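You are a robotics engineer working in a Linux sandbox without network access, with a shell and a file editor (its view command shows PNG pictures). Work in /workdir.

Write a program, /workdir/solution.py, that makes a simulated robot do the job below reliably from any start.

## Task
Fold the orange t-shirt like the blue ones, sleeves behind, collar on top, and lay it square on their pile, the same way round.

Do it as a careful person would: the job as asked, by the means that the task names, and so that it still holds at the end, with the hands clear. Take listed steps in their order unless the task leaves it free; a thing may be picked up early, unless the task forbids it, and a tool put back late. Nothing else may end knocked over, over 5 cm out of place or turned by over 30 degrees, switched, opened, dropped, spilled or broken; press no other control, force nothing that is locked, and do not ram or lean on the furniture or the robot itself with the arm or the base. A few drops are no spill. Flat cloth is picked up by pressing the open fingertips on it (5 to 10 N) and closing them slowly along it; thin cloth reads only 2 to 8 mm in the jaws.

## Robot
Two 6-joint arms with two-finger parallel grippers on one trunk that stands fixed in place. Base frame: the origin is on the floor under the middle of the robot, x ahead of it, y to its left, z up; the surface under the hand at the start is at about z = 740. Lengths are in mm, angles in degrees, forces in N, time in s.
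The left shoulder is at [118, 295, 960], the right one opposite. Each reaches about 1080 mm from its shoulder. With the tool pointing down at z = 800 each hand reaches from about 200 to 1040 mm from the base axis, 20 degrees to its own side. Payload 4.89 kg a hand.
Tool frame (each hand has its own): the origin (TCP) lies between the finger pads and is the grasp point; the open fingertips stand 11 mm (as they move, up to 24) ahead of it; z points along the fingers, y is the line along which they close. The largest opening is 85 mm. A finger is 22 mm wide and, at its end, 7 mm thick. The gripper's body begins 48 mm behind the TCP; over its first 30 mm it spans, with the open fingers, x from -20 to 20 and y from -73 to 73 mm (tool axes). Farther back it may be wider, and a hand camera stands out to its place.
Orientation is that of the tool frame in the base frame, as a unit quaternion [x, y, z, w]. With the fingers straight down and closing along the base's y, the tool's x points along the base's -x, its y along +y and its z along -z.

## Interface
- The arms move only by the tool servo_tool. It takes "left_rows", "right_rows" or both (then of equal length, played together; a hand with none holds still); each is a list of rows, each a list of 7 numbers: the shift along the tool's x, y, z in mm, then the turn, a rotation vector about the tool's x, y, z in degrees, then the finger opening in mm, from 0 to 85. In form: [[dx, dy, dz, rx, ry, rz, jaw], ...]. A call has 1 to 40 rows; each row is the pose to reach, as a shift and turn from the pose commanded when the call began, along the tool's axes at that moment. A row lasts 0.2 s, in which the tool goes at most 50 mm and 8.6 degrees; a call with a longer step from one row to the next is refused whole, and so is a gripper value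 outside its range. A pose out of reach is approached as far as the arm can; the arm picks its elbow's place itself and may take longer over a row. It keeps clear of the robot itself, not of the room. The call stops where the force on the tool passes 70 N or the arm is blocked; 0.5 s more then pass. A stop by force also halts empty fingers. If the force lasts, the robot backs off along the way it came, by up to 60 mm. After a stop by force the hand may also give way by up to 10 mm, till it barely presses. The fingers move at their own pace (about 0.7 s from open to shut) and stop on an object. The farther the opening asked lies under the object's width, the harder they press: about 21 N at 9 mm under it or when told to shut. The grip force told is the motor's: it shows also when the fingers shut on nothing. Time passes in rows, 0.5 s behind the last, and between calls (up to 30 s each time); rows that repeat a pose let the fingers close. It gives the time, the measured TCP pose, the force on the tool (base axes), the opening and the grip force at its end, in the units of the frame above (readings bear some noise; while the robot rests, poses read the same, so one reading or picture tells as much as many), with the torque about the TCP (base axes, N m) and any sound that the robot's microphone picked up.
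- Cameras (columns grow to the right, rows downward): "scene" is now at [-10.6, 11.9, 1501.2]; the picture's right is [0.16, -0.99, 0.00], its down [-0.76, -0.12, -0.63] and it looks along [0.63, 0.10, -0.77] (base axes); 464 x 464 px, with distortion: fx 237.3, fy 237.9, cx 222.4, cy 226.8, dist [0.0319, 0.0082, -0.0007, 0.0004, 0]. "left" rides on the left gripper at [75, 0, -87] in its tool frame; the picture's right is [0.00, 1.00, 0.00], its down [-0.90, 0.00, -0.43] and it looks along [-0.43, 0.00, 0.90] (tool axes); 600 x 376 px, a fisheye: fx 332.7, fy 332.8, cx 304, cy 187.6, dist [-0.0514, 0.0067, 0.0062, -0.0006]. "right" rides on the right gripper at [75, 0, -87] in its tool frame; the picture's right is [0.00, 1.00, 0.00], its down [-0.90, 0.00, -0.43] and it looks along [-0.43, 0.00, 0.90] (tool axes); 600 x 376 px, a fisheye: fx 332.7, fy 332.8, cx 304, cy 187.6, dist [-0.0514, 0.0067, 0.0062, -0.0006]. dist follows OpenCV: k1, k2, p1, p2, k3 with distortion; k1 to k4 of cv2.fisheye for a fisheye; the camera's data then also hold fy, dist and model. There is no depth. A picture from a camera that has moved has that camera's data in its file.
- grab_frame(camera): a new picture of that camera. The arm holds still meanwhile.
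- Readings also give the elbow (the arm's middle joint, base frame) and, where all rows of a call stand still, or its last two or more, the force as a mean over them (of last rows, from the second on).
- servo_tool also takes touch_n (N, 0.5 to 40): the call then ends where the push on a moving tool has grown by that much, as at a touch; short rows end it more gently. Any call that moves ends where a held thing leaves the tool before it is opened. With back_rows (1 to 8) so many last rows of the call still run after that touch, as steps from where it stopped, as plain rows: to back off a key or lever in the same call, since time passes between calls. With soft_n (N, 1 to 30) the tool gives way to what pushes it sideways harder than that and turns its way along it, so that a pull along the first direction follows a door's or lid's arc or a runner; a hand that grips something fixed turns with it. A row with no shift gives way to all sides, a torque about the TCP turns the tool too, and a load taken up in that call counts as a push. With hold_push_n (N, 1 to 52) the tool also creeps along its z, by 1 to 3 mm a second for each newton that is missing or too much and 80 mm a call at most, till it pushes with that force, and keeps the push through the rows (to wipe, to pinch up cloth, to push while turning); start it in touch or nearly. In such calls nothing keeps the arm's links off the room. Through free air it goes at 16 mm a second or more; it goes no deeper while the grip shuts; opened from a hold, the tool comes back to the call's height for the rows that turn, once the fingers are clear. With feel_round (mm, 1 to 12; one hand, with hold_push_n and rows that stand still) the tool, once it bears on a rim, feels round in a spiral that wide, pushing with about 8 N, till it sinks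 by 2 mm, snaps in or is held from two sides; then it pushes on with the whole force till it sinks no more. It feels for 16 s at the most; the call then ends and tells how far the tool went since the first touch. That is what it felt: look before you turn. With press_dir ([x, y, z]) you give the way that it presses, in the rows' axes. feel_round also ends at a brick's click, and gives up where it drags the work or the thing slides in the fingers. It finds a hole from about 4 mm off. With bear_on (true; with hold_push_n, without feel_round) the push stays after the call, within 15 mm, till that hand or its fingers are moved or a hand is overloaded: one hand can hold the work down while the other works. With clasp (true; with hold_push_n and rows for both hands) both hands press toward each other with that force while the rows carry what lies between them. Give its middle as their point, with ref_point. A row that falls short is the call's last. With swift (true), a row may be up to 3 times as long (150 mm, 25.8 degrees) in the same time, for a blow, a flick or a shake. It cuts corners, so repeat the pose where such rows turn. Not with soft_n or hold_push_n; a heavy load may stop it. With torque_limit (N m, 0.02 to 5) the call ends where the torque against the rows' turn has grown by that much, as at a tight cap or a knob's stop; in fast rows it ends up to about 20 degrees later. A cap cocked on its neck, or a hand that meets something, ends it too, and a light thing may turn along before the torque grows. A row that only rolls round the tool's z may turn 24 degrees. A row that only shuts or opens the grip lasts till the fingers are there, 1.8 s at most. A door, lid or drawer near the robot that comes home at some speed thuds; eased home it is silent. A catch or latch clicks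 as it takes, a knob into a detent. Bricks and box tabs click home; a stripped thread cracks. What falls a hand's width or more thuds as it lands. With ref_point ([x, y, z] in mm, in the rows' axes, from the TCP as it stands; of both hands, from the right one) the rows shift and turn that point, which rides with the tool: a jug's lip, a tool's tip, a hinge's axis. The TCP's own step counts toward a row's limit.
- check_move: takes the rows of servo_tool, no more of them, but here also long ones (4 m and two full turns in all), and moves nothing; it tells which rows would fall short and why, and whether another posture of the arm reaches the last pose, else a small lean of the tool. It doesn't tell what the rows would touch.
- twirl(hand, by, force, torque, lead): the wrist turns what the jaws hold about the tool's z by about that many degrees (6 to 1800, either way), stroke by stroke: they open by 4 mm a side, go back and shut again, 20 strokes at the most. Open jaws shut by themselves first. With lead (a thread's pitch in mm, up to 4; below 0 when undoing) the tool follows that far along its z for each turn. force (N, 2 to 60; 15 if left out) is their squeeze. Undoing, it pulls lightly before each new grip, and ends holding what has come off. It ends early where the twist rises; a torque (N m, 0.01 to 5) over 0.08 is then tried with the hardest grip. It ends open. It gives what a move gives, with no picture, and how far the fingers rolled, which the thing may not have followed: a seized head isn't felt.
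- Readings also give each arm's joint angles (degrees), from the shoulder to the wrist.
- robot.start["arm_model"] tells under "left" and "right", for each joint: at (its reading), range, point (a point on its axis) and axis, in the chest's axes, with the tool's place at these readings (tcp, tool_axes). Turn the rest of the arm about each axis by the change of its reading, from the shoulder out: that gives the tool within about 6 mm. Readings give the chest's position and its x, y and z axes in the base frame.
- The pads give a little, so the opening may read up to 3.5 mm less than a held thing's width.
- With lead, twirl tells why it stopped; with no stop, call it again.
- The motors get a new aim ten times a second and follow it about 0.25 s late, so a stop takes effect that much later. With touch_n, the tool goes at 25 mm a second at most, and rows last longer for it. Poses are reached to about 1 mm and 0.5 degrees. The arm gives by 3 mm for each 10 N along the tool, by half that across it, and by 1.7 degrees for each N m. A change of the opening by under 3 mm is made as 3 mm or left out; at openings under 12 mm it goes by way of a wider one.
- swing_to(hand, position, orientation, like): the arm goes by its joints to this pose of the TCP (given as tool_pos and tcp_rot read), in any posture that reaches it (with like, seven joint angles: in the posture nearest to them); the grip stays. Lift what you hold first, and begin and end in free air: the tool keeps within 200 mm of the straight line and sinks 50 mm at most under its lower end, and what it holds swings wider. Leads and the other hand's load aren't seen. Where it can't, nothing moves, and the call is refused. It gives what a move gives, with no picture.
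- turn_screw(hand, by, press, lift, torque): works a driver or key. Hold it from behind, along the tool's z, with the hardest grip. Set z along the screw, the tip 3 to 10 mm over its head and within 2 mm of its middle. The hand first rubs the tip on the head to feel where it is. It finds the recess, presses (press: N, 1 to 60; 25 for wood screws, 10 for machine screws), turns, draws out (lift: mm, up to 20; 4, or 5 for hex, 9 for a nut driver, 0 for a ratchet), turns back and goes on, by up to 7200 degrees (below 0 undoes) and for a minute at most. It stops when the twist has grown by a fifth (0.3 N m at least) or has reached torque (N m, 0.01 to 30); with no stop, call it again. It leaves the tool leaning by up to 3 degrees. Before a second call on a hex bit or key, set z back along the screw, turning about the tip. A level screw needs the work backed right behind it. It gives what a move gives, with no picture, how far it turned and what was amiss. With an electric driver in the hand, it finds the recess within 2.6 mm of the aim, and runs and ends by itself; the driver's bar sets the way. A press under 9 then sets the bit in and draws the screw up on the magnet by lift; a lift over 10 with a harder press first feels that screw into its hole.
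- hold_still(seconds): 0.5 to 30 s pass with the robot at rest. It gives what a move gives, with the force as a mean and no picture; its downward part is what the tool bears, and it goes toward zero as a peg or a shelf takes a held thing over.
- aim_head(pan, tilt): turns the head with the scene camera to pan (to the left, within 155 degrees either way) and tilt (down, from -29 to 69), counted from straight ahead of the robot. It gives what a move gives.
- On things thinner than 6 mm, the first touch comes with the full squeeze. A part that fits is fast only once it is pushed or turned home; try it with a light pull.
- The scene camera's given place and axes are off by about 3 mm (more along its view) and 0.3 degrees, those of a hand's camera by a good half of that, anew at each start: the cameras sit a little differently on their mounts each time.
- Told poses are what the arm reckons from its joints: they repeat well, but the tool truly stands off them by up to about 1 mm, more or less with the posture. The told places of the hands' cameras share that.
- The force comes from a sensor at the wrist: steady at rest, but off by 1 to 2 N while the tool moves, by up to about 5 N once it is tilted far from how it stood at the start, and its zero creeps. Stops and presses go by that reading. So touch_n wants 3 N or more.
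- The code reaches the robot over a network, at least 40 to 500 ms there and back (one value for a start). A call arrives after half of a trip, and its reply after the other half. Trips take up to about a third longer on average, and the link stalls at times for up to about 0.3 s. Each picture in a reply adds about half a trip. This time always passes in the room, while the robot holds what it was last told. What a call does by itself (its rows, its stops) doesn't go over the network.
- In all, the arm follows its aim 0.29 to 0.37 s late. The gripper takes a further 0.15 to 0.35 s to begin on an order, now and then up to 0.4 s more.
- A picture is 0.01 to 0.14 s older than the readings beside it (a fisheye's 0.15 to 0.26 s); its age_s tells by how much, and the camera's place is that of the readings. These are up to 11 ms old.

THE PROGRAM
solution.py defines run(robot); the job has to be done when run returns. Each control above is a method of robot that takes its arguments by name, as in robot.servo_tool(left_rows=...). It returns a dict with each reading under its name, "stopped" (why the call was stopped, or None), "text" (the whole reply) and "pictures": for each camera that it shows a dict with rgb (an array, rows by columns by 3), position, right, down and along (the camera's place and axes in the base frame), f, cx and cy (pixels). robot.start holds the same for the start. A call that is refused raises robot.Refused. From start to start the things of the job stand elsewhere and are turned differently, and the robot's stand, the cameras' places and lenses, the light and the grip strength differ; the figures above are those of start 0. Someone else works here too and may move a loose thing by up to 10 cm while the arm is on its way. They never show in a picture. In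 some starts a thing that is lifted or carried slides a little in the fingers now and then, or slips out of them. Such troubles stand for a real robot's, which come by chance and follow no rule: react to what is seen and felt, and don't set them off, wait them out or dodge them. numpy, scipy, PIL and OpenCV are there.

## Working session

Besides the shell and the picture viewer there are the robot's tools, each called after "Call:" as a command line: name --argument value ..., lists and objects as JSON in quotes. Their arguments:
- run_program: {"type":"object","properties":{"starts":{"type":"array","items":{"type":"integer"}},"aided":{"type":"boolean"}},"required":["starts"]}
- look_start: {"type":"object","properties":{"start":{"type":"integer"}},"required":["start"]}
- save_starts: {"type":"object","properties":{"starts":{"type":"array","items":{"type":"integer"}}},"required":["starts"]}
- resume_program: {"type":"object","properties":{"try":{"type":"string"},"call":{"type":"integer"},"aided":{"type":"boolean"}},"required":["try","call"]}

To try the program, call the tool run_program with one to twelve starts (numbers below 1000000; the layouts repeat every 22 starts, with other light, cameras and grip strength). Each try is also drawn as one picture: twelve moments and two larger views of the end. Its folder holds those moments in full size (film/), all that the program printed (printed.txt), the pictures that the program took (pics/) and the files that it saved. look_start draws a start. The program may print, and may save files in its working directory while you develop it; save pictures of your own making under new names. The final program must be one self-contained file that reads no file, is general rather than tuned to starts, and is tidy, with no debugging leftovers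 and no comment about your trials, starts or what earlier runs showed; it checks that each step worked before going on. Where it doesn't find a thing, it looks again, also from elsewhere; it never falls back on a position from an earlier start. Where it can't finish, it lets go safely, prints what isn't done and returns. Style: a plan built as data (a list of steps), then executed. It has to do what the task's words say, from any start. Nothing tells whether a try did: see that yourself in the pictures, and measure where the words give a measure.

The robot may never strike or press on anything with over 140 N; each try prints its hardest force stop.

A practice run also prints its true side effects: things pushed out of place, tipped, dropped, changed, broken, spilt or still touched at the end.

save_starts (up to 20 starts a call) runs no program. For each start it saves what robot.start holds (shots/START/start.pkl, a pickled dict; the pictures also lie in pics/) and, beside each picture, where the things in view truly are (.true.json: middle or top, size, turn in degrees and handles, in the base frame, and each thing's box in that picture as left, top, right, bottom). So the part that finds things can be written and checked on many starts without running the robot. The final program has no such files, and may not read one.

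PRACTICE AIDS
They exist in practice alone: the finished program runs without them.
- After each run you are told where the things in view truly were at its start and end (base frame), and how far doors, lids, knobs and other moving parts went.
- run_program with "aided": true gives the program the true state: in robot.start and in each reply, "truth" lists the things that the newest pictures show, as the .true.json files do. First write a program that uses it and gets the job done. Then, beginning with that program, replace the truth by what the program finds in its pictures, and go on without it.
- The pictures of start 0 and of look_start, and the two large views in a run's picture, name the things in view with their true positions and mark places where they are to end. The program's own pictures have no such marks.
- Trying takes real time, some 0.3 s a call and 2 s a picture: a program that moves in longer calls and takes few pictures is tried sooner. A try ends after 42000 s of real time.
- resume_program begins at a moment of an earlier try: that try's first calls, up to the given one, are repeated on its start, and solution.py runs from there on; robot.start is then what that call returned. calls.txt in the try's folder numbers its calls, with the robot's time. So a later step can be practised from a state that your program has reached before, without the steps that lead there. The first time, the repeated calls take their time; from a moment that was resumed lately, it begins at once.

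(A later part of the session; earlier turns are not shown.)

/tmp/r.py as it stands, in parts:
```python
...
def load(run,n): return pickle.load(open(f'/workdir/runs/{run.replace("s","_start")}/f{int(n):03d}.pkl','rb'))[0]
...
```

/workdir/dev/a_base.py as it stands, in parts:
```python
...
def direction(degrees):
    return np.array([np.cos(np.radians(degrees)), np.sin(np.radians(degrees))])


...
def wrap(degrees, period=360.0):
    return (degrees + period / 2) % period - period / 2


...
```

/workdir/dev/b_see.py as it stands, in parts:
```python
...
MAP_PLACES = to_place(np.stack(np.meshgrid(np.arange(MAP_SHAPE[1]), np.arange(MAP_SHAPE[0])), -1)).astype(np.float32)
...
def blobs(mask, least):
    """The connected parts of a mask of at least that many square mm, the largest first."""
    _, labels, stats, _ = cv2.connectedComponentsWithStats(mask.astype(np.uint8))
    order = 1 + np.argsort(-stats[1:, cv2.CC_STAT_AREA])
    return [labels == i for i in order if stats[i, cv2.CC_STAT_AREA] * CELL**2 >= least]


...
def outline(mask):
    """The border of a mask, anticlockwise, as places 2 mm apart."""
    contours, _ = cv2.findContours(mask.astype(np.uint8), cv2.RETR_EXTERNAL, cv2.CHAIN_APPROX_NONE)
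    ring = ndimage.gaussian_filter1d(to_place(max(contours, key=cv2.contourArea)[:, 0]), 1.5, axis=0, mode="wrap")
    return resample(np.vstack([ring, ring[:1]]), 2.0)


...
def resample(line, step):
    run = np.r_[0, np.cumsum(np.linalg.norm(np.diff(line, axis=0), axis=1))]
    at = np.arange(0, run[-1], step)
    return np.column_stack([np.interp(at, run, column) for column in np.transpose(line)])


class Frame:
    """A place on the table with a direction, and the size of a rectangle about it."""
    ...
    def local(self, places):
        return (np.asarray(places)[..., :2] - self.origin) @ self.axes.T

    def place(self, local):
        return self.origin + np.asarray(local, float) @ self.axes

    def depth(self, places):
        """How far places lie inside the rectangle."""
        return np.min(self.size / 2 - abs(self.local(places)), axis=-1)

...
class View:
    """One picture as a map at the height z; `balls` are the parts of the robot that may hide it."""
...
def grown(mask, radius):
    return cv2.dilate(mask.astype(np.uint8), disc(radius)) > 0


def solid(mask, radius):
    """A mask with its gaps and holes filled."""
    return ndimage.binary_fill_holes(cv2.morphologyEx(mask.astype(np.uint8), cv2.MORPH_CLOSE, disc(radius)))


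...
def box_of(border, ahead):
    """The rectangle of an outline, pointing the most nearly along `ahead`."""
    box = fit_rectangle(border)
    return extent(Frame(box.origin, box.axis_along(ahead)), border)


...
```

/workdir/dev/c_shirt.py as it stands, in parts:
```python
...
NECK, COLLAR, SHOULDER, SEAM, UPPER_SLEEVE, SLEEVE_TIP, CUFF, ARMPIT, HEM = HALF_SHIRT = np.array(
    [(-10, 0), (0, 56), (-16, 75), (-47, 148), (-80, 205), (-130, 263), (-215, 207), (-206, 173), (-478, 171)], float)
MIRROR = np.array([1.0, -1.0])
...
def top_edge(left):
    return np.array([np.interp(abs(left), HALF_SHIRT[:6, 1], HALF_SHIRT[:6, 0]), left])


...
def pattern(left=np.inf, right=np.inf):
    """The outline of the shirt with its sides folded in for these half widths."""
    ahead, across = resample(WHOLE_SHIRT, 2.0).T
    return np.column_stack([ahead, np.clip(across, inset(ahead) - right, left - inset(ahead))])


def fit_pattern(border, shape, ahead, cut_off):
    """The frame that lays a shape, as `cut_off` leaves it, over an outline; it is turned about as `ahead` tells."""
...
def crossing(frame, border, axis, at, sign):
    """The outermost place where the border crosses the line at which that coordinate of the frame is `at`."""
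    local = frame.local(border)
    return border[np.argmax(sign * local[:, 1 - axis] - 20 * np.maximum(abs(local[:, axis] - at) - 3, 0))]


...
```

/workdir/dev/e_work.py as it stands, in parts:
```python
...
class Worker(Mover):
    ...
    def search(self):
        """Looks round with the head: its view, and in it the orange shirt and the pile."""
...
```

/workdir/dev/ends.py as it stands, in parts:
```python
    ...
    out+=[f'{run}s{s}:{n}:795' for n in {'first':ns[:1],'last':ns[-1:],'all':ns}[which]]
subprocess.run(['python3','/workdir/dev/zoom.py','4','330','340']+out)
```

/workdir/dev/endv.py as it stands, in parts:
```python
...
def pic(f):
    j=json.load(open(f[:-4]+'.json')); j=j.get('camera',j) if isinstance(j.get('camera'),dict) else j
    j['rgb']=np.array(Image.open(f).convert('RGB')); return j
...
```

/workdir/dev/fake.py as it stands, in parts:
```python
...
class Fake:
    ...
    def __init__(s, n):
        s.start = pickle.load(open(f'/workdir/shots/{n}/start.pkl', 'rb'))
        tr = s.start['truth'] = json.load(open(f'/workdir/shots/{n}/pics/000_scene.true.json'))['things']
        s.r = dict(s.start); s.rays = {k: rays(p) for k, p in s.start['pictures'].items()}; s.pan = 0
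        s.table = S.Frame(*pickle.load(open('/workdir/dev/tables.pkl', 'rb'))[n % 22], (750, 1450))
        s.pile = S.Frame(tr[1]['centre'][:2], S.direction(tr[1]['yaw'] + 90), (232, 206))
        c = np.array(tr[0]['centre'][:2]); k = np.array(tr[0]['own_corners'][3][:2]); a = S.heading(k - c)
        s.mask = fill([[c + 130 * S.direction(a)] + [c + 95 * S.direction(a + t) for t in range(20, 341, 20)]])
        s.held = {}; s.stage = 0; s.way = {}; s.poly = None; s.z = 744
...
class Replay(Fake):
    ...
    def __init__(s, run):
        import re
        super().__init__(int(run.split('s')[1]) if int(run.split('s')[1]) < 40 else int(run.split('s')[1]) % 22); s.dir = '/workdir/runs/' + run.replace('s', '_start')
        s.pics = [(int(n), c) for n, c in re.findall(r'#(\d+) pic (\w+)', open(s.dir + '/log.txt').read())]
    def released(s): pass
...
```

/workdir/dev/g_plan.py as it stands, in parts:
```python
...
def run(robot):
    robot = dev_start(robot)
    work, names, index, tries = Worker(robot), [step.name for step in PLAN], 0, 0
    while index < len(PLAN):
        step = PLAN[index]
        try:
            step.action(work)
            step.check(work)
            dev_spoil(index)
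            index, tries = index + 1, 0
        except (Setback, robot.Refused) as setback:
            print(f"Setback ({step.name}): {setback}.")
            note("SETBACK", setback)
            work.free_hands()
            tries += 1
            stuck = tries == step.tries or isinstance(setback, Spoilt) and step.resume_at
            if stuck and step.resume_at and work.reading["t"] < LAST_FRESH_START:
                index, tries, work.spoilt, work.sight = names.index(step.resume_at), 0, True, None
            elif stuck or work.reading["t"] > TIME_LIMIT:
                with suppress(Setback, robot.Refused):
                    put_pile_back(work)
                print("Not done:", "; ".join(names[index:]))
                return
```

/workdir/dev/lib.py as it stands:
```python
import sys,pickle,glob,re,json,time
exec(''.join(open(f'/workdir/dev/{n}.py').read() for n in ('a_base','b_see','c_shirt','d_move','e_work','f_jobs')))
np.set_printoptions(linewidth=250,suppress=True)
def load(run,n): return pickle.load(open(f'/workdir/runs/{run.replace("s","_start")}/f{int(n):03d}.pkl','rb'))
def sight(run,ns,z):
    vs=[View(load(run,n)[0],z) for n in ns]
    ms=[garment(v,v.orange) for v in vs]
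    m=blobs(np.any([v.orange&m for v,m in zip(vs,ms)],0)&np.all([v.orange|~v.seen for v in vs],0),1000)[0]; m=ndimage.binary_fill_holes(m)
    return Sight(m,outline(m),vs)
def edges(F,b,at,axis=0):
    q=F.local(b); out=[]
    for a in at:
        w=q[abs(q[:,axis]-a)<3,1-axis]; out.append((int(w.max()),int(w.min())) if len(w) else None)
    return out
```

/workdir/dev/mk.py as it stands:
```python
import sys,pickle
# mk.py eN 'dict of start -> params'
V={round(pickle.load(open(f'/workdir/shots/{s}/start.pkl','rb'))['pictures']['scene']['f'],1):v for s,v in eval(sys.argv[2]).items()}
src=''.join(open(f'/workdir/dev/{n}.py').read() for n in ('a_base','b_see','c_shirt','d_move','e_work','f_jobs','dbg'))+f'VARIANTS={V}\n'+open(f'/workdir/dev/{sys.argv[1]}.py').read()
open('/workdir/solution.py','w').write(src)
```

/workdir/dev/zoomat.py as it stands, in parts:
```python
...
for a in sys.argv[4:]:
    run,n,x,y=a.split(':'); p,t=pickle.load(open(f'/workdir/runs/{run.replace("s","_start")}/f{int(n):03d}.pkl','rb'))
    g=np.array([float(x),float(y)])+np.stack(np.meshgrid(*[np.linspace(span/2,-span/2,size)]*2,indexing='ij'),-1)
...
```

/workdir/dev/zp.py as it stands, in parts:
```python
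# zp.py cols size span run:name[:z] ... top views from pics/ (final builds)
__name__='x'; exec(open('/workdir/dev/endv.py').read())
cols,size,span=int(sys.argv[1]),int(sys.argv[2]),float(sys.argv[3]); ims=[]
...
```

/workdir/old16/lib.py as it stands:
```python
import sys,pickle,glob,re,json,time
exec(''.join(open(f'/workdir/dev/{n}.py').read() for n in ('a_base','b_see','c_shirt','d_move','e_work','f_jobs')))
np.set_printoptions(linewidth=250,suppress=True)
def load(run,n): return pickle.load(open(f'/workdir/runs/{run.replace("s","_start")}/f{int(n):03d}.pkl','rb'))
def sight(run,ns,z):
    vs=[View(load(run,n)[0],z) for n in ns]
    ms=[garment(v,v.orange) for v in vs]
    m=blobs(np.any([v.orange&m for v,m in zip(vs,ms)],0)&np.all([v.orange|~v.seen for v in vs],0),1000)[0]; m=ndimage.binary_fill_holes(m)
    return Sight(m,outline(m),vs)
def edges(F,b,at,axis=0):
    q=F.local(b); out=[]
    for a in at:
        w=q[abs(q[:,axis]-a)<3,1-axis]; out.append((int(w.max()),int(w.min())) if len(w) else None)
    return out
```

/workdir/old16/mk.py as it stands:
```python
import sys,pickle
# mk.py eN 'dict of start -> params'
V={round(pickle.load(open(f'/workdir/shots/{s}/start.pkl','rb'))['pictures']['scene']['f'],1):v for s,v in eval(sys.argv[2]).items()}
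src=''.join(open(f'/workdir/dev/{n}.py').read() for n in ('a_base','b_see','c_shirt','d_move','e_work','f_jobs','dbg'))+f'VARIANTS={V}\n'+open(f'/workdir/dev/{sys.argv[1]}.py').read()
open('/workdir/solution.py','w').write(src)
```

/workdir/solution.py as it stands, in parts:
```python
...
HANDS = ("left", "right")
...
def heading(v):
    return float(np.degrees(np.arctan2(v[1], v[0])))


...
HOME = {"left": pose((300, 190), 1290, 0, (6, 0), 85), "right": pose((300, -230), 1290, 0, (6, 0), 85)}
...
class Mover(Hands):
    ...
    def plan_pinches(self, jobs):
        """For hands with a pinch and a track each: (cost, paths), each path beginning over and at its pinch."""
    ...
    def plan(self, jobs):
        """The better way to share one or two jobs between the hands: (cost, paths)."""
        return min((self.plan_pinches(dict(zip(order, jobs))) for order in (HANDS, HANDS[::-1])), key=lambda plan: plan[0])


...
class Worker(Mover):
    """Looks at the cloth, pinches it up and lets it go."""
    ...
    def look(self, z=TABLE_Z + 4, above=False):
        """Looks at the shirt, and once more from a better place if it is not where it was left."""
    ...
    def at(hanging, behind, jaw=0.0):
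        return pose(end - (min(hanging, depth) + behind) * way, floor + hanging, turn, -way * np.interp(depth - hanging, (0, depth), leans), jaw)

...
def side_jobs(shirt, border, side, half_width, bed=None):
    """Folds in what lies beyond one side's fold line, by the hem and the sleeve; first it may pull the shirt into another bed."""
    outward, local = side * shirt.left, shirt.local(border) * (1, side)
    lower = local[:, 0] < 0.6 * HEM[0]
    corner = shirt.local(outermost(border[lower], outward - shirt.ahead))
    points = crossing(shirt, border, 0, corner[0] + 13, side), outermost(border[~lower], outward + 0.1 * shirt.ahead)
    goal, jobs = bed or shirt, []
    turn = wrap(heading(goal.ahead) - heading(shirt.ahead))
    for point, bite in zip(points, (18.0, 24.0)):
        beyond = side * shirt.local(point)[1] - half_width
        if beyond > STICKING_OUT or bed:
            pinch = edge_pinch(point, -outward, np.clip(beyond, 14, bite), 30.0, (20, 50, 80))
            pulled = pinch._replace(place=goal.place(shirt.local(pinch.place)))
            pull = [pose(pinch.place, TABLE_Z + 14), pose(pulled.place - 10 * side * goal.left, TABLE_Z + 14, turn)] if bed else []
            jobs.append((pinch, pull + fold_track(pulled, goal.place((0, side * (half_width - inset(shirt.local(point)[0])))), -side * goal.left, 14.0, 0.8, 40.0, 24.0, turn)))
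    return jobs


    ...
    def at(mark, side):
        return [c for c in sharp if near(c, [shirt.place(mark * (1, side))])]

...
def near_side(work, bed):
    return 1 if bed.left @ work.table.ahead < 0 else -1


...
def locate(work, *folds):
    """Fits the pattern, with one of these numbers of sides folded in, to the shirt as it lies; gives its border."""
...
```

View /workdir/pics/a.png

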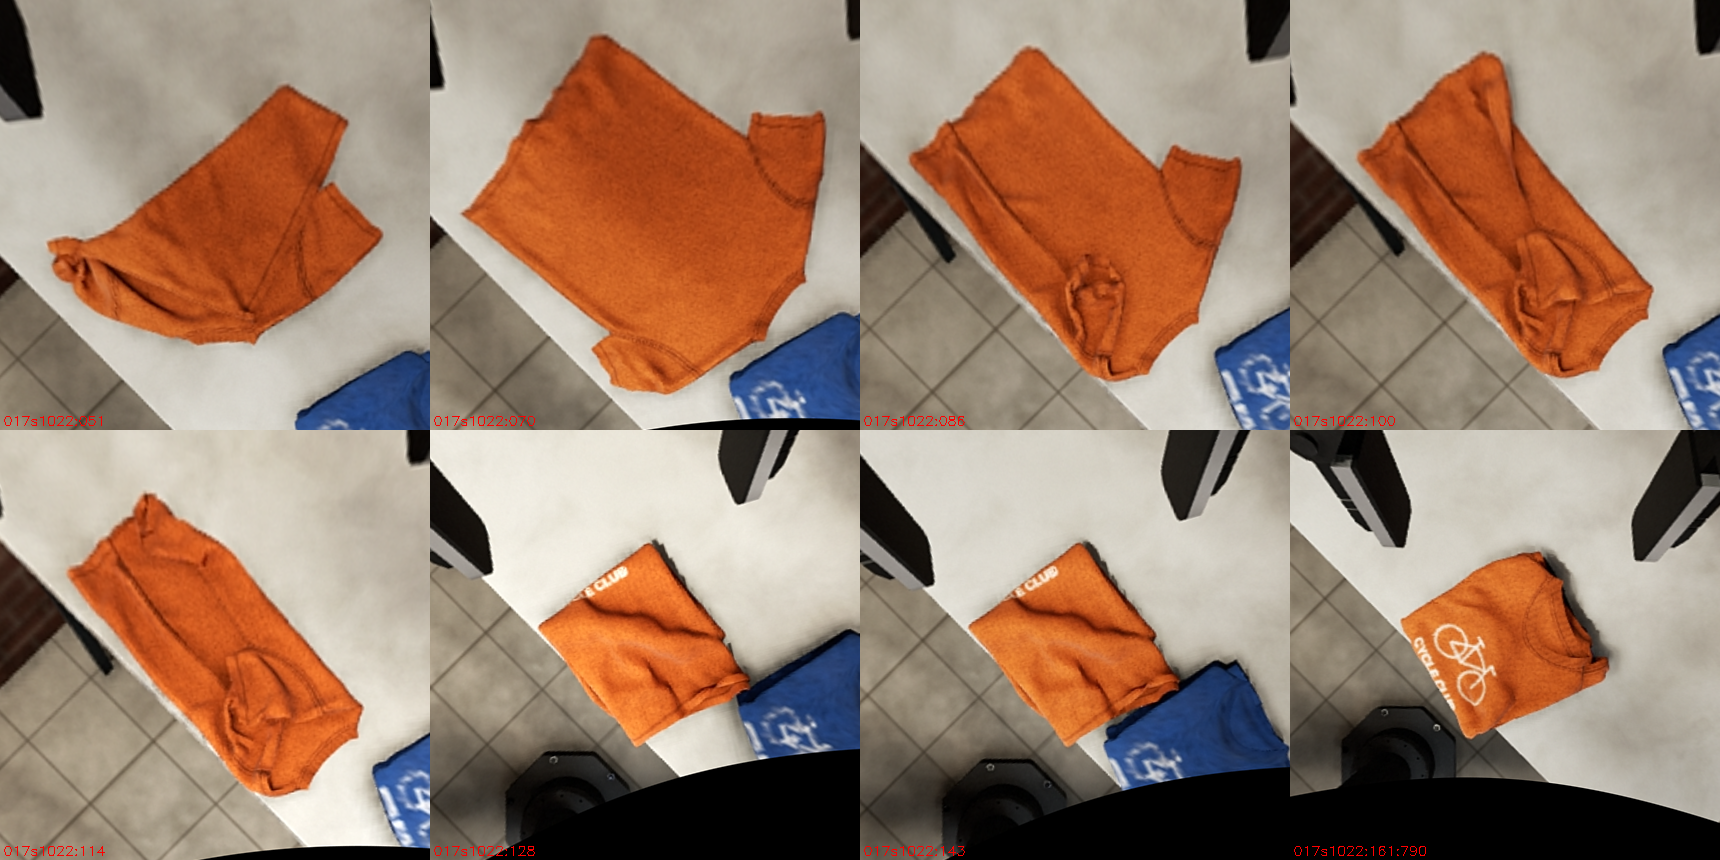

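```bash
cd /workdir; cat > /tmp/fl.py <<'E'
__name__='x'; exec(open('/workdir/dev/endv.py').read())
import os
tables=pickle.load(open('/workdir/dev/tables.pkl','rb'))
def border_of(ps,lay):
    T=Frame(*tables[lay],(750,1450)); views=[View(p,744) for p in ps]
    for v in views: v.seen&=~grown(v.grey<40,10)|v.orange
    shown = [solid(v.orange & (T.depth(MAP_PLACES) > -10), 10) for v in views]
    return outline(blobs(solid(np.any(shown, 0) & np.all([c | ~v.seen for c, v in zip(shown, views)], 0), 4), 5000)[0]),T
C=[('017s1022',70,[pic(f'/workdir/runs/017_start1022/pics/{n}.png') for n in ('069_left','070_right')],10)]
for d in sorted(glob.glob('/workdir/runs/01[456]_start*')):
    run=os.path.basename(d).replace('_start','s')
    for l in open(d+'/log.txt'):
        k=re.match(r'#(\d+) pic right',l)
        if k: n=int(k[1])
        k=re.match(r' *flat \[(.*?)\]',l)
        if k and max(map(float,k[1].split()))<23: C.append((run,n,[load(run,i)[0] for i in (n-1,n)],int(run.split('s')[1])%22))
out=[]
for run,n,ps,lay in C:
    b,T=border_of(ps,lay); tree=cKDTree(b)
    F=min((fit_pattern(b,pattern(),direction(a),lambda x:x) for a in range(0,360,45)),key=lambda F:tree.query(F.place(resample(pattern(),8.)))[0].mean())
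    ms=lambda pts:tree.query(F.place([p*m for p in np.array(pts,float) for m in (1,MIRROR)]))[0].round().astype(int)
    L=[round(np.subtract(*[F.local(crossing(F,b,1,y,e))[0] for e in (1,-1)])-(top_edge(y)[0]-HEM[0])) for y in (140,100,56,0,-56,-100,-140)]
    out.append((min(L),run,n,ms([COLLAR,top_edge(110)]),ms([(-300,171),(-430,171)]),ms([HEM-(0,6),(HEM[0],120),(HEM[0],40)]),L))
for o in sorted(out,key=lambda o:o[0]): print(*o[1:])
E
python3 /tmp/fl.py | awk 'NR<=22 || NR%5==0'
```

```text
015s57 53 [4 6 1 1] [ 1  1 17  1] [45  5 14  2  2  0] [-36, -2, -1, -2, -6, 0, -5]
016s32 236 [11 18  1  5] [ 4  1 25  0] [44  3 18  1  1  0] [-33, -9, -14, -23, -19, -6, -4]
014s45 53 [10 24  9  3] [4 0 0 8] [5 6 1 4 3 4] [-9, -10, -13, -8, -28, -10, -7]
015s53 71 [10 13  5  6] [1 0 2 1] [ 6 21  4 13  1  1] [-14, -6, -10, -9, -15, -15, -26]
014s58 53 [16  9  7  1] [ 1  1  2 15] [ 1 32  2 23  5  8] [-7, -9, -20, -19, -18, -16, -25]
016s10 88 [17 16 20  7] [1 0 2 9] [4 8 3 4 7 6] [-25, -25, -23, -23, -23, -11, -13]
014s54 171 [13 22  3  9] [4 2 2 2] [11  2  2  2  2  0] [-4, -5, -15, -24, -20, -6, -6]
016s24 88 [18 18 14 17] [1 2 1 5] [1 4 2 2 4 3] [-15, -16, -24, -21, -19, -20, -20]
015s64 168 [17 16 16  3] [ 8  7  2 24] [ 2 25  1  2  1  1] [-14, -20, -17, -22, -18, -7, -5]
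016s14 97 [13 15  2  6] [4 1 1 1] [0 1 2 1 1 3] [-4, -4, -15, -22, -18, -7, -6]
016s36 211 [13 14  5  2] [1 1 3 5] [ 1  4  3 10  2  7] [-1, -2, -10, -19, -22, -13, -4]
015s76 253 [ 7 11  5  9] [ 7  5 13  1] [12  2  6  0  3  2] [-12, -8, -7, -21, -11, -6, -13]
016s32 52 [12 13  7 10] [1 2 2 2] [3 8 3 9 3 7] [-11, -9, -14, -15, -20, -21, -18]
017s1022 70 [14  8  9  5] [2 2 1 5] [9 5 5 3 6 1] [-17, -12, -20, -9, -11, -9, -7]
016s36 53 [14 15  8  5] [2 2 1 6] [4 3 2 6 1 5] [-4, -12, -15, -18, -20, -10, -13]
014s46 70 [15 14  5  6] [2 3 3 0] [3 6 1 7 3 3] [-7, -4, -12, -9, -19, -13, -12]
016s10 53 [14 13  5  8] [1 1 1 7] [ 5 11  1  3  5  6] [-4, -6, -17, -17, -19, -15, -12]
014s48 53 [13 13 10  6] [ 3  6  0 13] [ 3 19  2  1  4  3] [-10, -12, -16, -18, -15, -7, 2]
014s47 88 [10  7  4  3] [1 5 3 8] [ 1 18  4  8  3  3] [-11, -6, -12, -10, -9, -5, -17]
016s18 185 [13 16  5  6] [1 2 1 0] [1 2 1 3 1 1] [-2, -2, -12, -13, -17, -7, -7]
016s8 53 [10  9  8  4] [6 2 4 3] [3 8 1 4 6 3] [-5, -10, -17, -7, -10, -4, -9]
014s51 54 [ 6 13  3  4] [ 2  1 13  3] [18  3  6  3  1  2] [-16, -3, -6, -7, -16, -5, -2]
014s49 53 [7 9 7 4] [1 3 2 3] [6 1 2 1 5 7] [-13, -7, -10, -13, -15, -6, -6]
016s24 53 [11 11  7  4] [1 1 0 5] [1 4 3 3 4 3] [-10, -10, -15, -15, -14, -7, -8]
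016s15 78 [4 9 3 5] [2 4 2 4] [5 5 3 9 4 5] [5, 0, -8, -10, -13, 0, 0]
015s62 53 [11  9  5  3] [ 2  1  1 12] [11  9  1  2  1  2] [-7, -3, -9, -10, -10, 3, 2]
015s55 53 [6 6 2 2] [ 2  1 11  3] [8 2 1 2 3 0] [-6, -2, -2, -2, -6, 0, 1]
```

```bash
cd /workdir; python3 dev/mk.py g_plan "{}"; cat > /tmp/r3.py <<'E'
import sys,re,pickle,os,json; sys.path[:0]=['/workdir','/workdir/dev']; os.makedirs('/tmp/hh',exist_ok=True); os.chdir('/tmp/hh')
from solution import *; import solution as S, fake
import inspect
def load(run,n): return pickle.load(open(f'/workdir/runs/{run.replace("s","_start")}/f{int(n):03d}.pkl','rb'))[0]
exec(inspect.getsource(side_jobs).replace('corner[0] + 13','corner[0] + UP'))
for run in ('016s10','016s32','015s98','015s120'):
    L=open(f'/workdir/runs/{run.replace("s","_start")}/log.txt').read(); n=int(re.findall(r'#(\d+) pic right',L[:L.index('   side')])[-1])
    F=fake.Fake(10); w=Worker(Spy(F)); w.table,w.pile,w.pile_top=F.table,F.pile,775
    for h in HANDS: w.at[h]=HOME[h]
    def views(*a): 
        vs=[View(load(run,k),744) for k in (n-1,n)]
        for v in vs: v.seen&=~grown(v.grey<45,10)
        return vs
    w.views_of=views; w.whereabouts=np.zeros(2); s=w.look(); w.shirt=Frame((0,0),direction(-135)); w.near_side=near_side(w,w.shirt); locate(w,1)
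    print(run,w.shirt.origin.round(),round(heading(w.shirt.ahead)),'axis depth',w.table.depth(w.shirt.place([(0,0),(-478,0)])).round())
    for UP in (13,45,80,110,150):
        J=side_jobs(w.shirt,s.border,-w.near_side,105); c,p=w.plan(J)
        print(UP,np.linalg.norm(J[0][0].place-w.arm['left'].base[:2]).round(),round(c,1),p and [(h[0],q[1,3:6].round().tolist(),q[-4,3:6].round().tolist()) for h,q in p.items()],round(w.plan_pinches({'left':J[0]})[0],1))
E
python3 /tmp/r3.py
```

```text
016s10 [ 566. -329.] -135 axis depth [97. 98.]
13 1098.0 inf None inf
45 1089.0 inf None inf
80 1082.0 inf None inf
110 1076.0 inf None inf
150 1071.0 inf None inf
016s32 [ 557. -319.] -135 axis depth [83. 84.]
13 1087.0 inf None inf
45 1076.0 inf None inf
80 1066.0 inf None inf
110 1061.0 inf None inf
150 1055.0 inf None inf
015s98 [ 554. -317.] -135 axis depth [80. 83.]
13 1089.0 inf None inf
45 1077.0 inf None inf
80 1066.0 inf None inf
110 1060.0 inf None inf
150 1054.0 inf None inf
015s120 [ 558. -313.] -135 axis depth [80. 81.]
13 1079.0 inf None inf
45 1075.0 inf None inf
80 1066.0 inf None inf
110 1059.0 inf None inf
150 1055.0 inf None inf
```

```bash
cd /workdir; python3 - <<'E'
import re,subprocess
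a=[]
for run in '016s10 016s32 015s98 015s120'.split():
    L=open(f'runs/{run.replace("s","_start")}/log.txt').read().split('\n'); c=0
    for l in L:
        k=re.match(r'#(\d+) pic right',l)
        if k: n=k[1]
        if re.match(r' *(side|packet)',l) and c<4: a.append(f'{run}:{n}:745'); c+=1
subprocess.run(['python3','dev/zoom.py','4','330','560']+a)
E
```

```text
(no output)
```

View /workdir/pics/a.png

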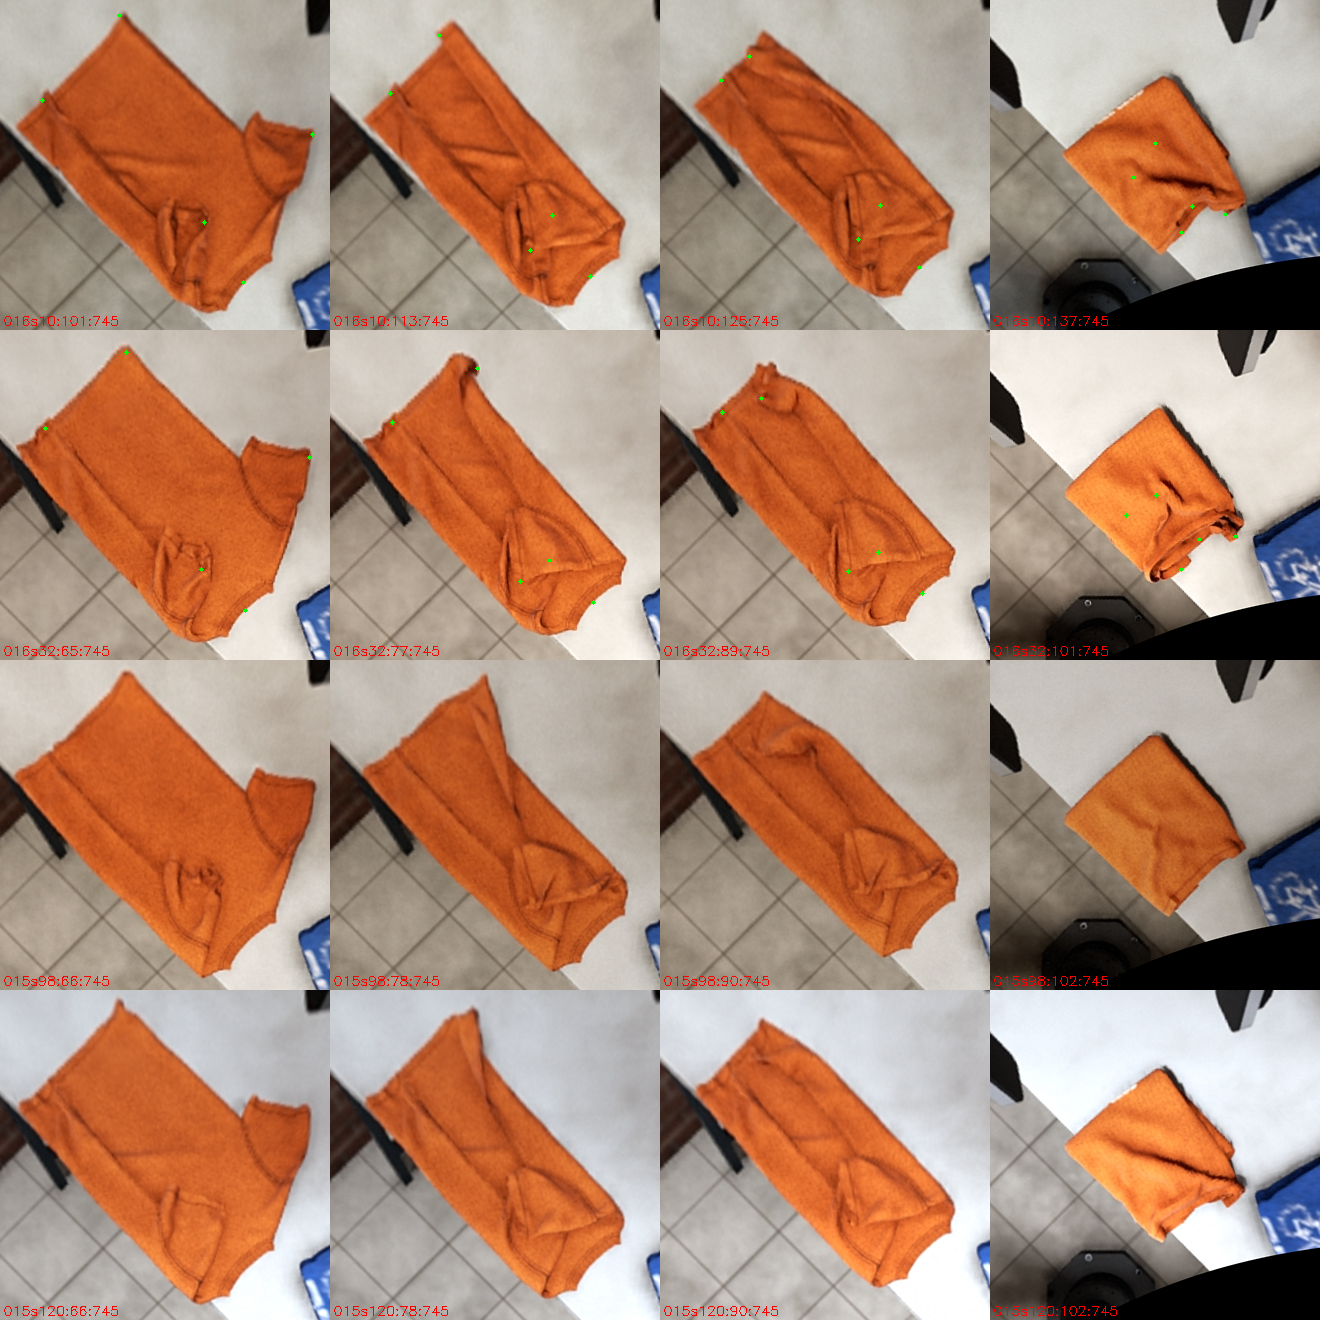

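```bash
cd /workdir; python3 -c "
from PIL import Image
import glob
im=Image.open('runs/017_start1013/film.png'); print(im.size); print([(f.split('/')[-1],Image.open(f).size) for f in sorted(glob.glob('runs/017_start1013/film/*'))][-3:])"
```

```text
(1280, 1000)
[('09_196s.png', (640, 400)), ('10_230s.png', (640, 400)), ('11_250s.png', (640, 400))]
```

View /workdir/runs/017_start1013/film.png

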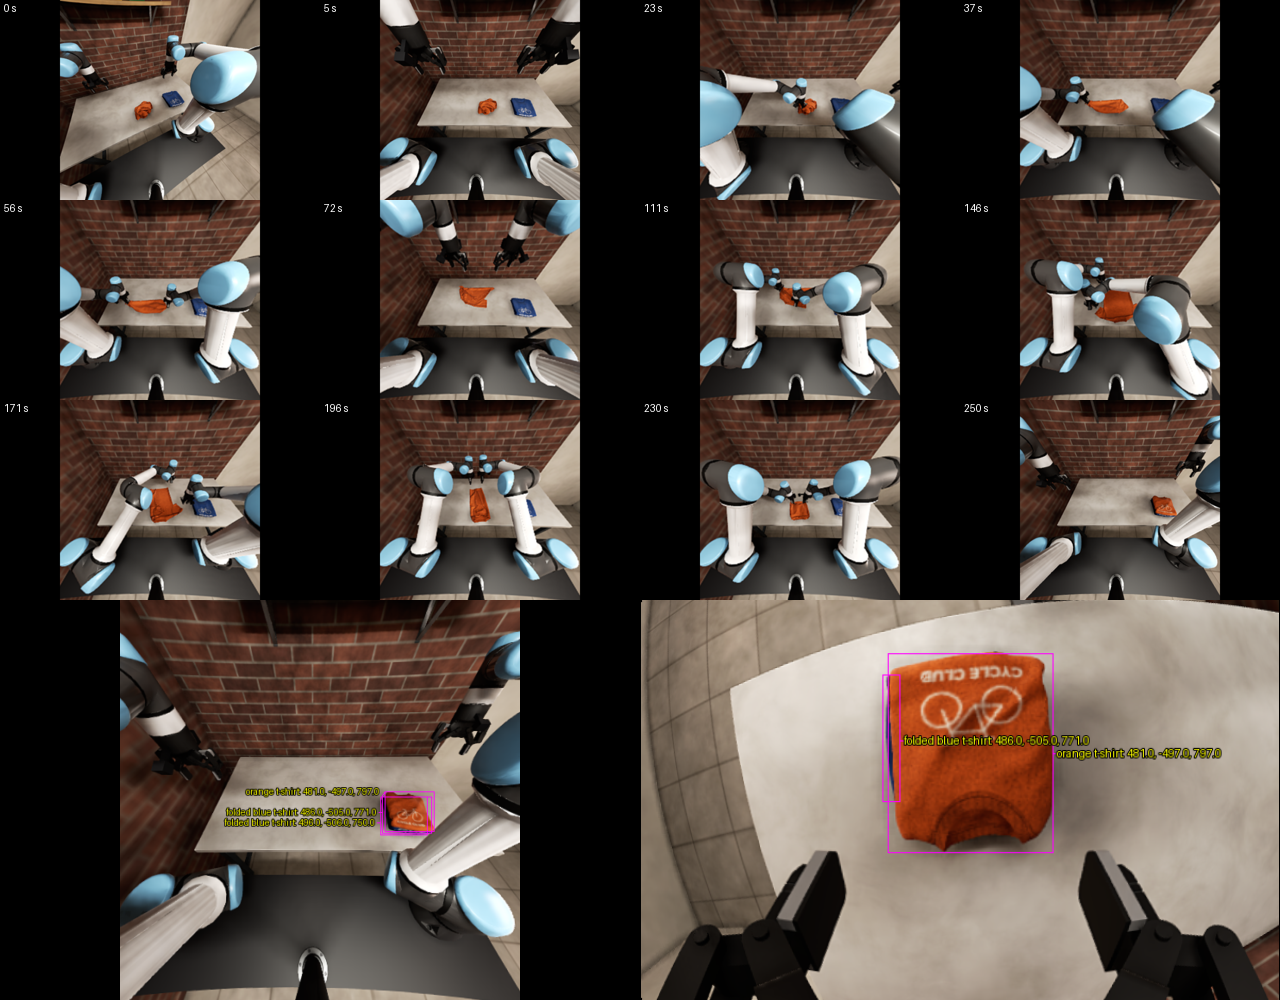

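```bash
cd /workdir; cat > /tmp/st3.py <<'E'
__name__='x'; exec(open('/workdir/dev/endv.py').read())
import os
R=[]
def mid(M,b,span=.3):
    ats=np.linspace(-span,span,9)*M.size[0]
    mids=[np.mean([M.local(crossing(M,b,0,at,s))[1] for s in (1,-1)]) for at in ats]
    return heading(M.ahead)+np.degrees(np.polyfit(ats,mids,1)[0])
for d in sorted(glob.glob('/workdir/runs/01[456]_start*')):
    s=int(d.split('start')[1]); lay=s%22; run=os.path.basename(d).replace('_start','s')
    if os.path.exists(d+'/printed.txt') and 'Not done' in open(d+'/printed.txt').read() or run in ('016s24','016s20'): continue
    L=open(d+'/log.txt').read(); i=L.rindex('   cost'); n=int(re.findall(r'#(\d+) pic',L[:i])[-1]); j=L.index('END',i); e=int(re.findall(r'#(\d+) pic',L[:j])[-1])
    rows=re.findall(r' l(\[.*?\]) F(\S+) w(\S+) r(\[.*?\]) F(\S+) w(\S+)',L[i:j]); rows=[r for r in rows if float(r[2])<15]
    v=View(load(run,n)[0],752); m=blobs(solid(v.orange&(v.warmth>.4),6),9000)[0]; b=outline(m); hands=np.array([eval(rows[0][0]),eval(rows[0][3])])[:,:2]
    A=box_of(b,b.mean(0)-hands.mean(0)); c=[crossing(A,b,1,y,-1) for y in (-60,60)]; fa=heading(c[1]-c[0])-90
    ph=float(re.search(r'pile \[.*?\] (\S+)',L)[1])+sum(float(x) for x in re.findall(r'drawn \[.*?\] \[.*?\] (\S+)',L)[-1:])
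    v=View(load(run,e)[0],795); m=blobs(solid(v.orange&(v.warmth>.4),6),9000)[0]; q=outline(m); B=box_of(q,direction(ph))
    R.append([lay,s,wrap(heading(A.ahead)),wrap(mid(A,b)-fa),wrap(heading(A.ahead)-fa),wrap(mid(B,q)-ph),wrap(heading(B.ahead)-ph),wrap(heading(np.subtract(*[crossing(B,q,1,y,-1) for y in (70,-70)]))-90-ph)])
R=np.array(sorted(R)); print('lay start heading | axis-fold, box-fold | end axis, end box, end fold'); print(R.round(1)); print(np.corrcoef(R[:,3:].T).round(2)); print(R.mean(0).round(1),R.std(0).round(1),np.polyfit(R[:,3],R[:,5],1))
E
python3 /tmp/st3.py
```

```text
Traceback (most recent call last):
  File "/tmp/st3.py", line 13, in <module>
    v=View(load(run,n)[0],752); m=blobs(solid(v.orange&(v.warmth>.4),6),9000)[0]; b=outline(m); hands=np.array([eval(rows[0][0]),eval(rows[0][3])])[:,:2]
                                  ~~~~~~~~~~~~~~~~~~~~~~~~~~~~~~~~~~~~~~~~~~~^^^
IndexError: list index out of range
```

```bash
cd /workdir; sed -i 's/m=blobs(solid(v.orange&(v.warmth>.4),6),9000)\[0\]; b=/m=garment(v,v.orange)\n    if m is None: continue\n    b=/' /tmp/st3.py; python3 /tmp/st3.py
```

```text
lay start heading | axis-fold, box-fold | end axis, end box, end fold
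[[   0.    44.   102.2    9.9    8.    -4.    -2.9   -1.5]
 [   1.    45.  -167.5    3.7    2.3   -0.4    0.6    2.4]
 [   2.    46.    91.7   -1.2   -0.4   -3.3   -2.3   -1.9]
 [   5.    49.   161.     2.3    1.2    1.5    1.5    4.7]
 [   6.    50.   100.9    2.5    2.8   -4.7   -3.1    2.1]
 [   7.    51.   101.5    2.6    1.6   -2.5   -0.8   -0.2]
 [   8.     8.  -166.4    3.9    2.8    0.4    0.1    0.7]
 [   8.    52.  -179.6    1.2    1.4    0.7   -0.3   -1. ]
 [   9.    53.    92.3    2.9    3.1    0.7    1.5    1.9]
 [  10.    32.    42.8   -0.5   -0.     2.9    2.4   -1. ]
 [  10.    76.    41.7   -0.4   -0.2   -5.    -3.5   -2. ]
 [  10.    98.  -136.5   -0.2    0.6    0.1    0.2   -2.6]
 [  10.   120.  -139.3    2.6    1.2   -1.4   -0.8   -0.1]
 [  11.    55.   110.5    4.7    2.6   -2.3   -1.1    2.3]
 [  12.    56.  -176.3    5.9    2.4   -0.6    0.2    1.3]
 [  15.    15.  -179.1    4.3    3.1   -4.8   -1.9   -1. ]
 [  16.    16.    90.8    3.9    3.3   -1.     0.5    1.1]
 [  17.    61.   109.7  -30.2  -29.8    1.9    1.8    1.4]
 [  19.    63.   100.5    1.6    1.6    1.2    1.     1.8]
 [  20.    64.   -99.1   -7.5   -1.8   -0.6   -1.4   -1.2]
 [  21.    21.    93.2    1.3    1.3   -2.7   -1.5   -1.3]]
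[[ 1.    0.98 -0.36 -0.29  0.01]
 [ 0.98  1.   -0.35 -0.33 -0.07]
 [-0.36 -0.35  1.    0.94  0.34]
 [-0.29 -0.33  0.94  1.    0.46]
 [ 0.01 -0.07  0.34  0.46  1.  ]]
[10.3 51.2 -0.2  0.6  0.4 -1.1 -0.5  0.3] [  5.8  25.6 124.9   7.6   7.    2.3   1.6   1.9] [-0.10676033 -1.0673658 ]
```

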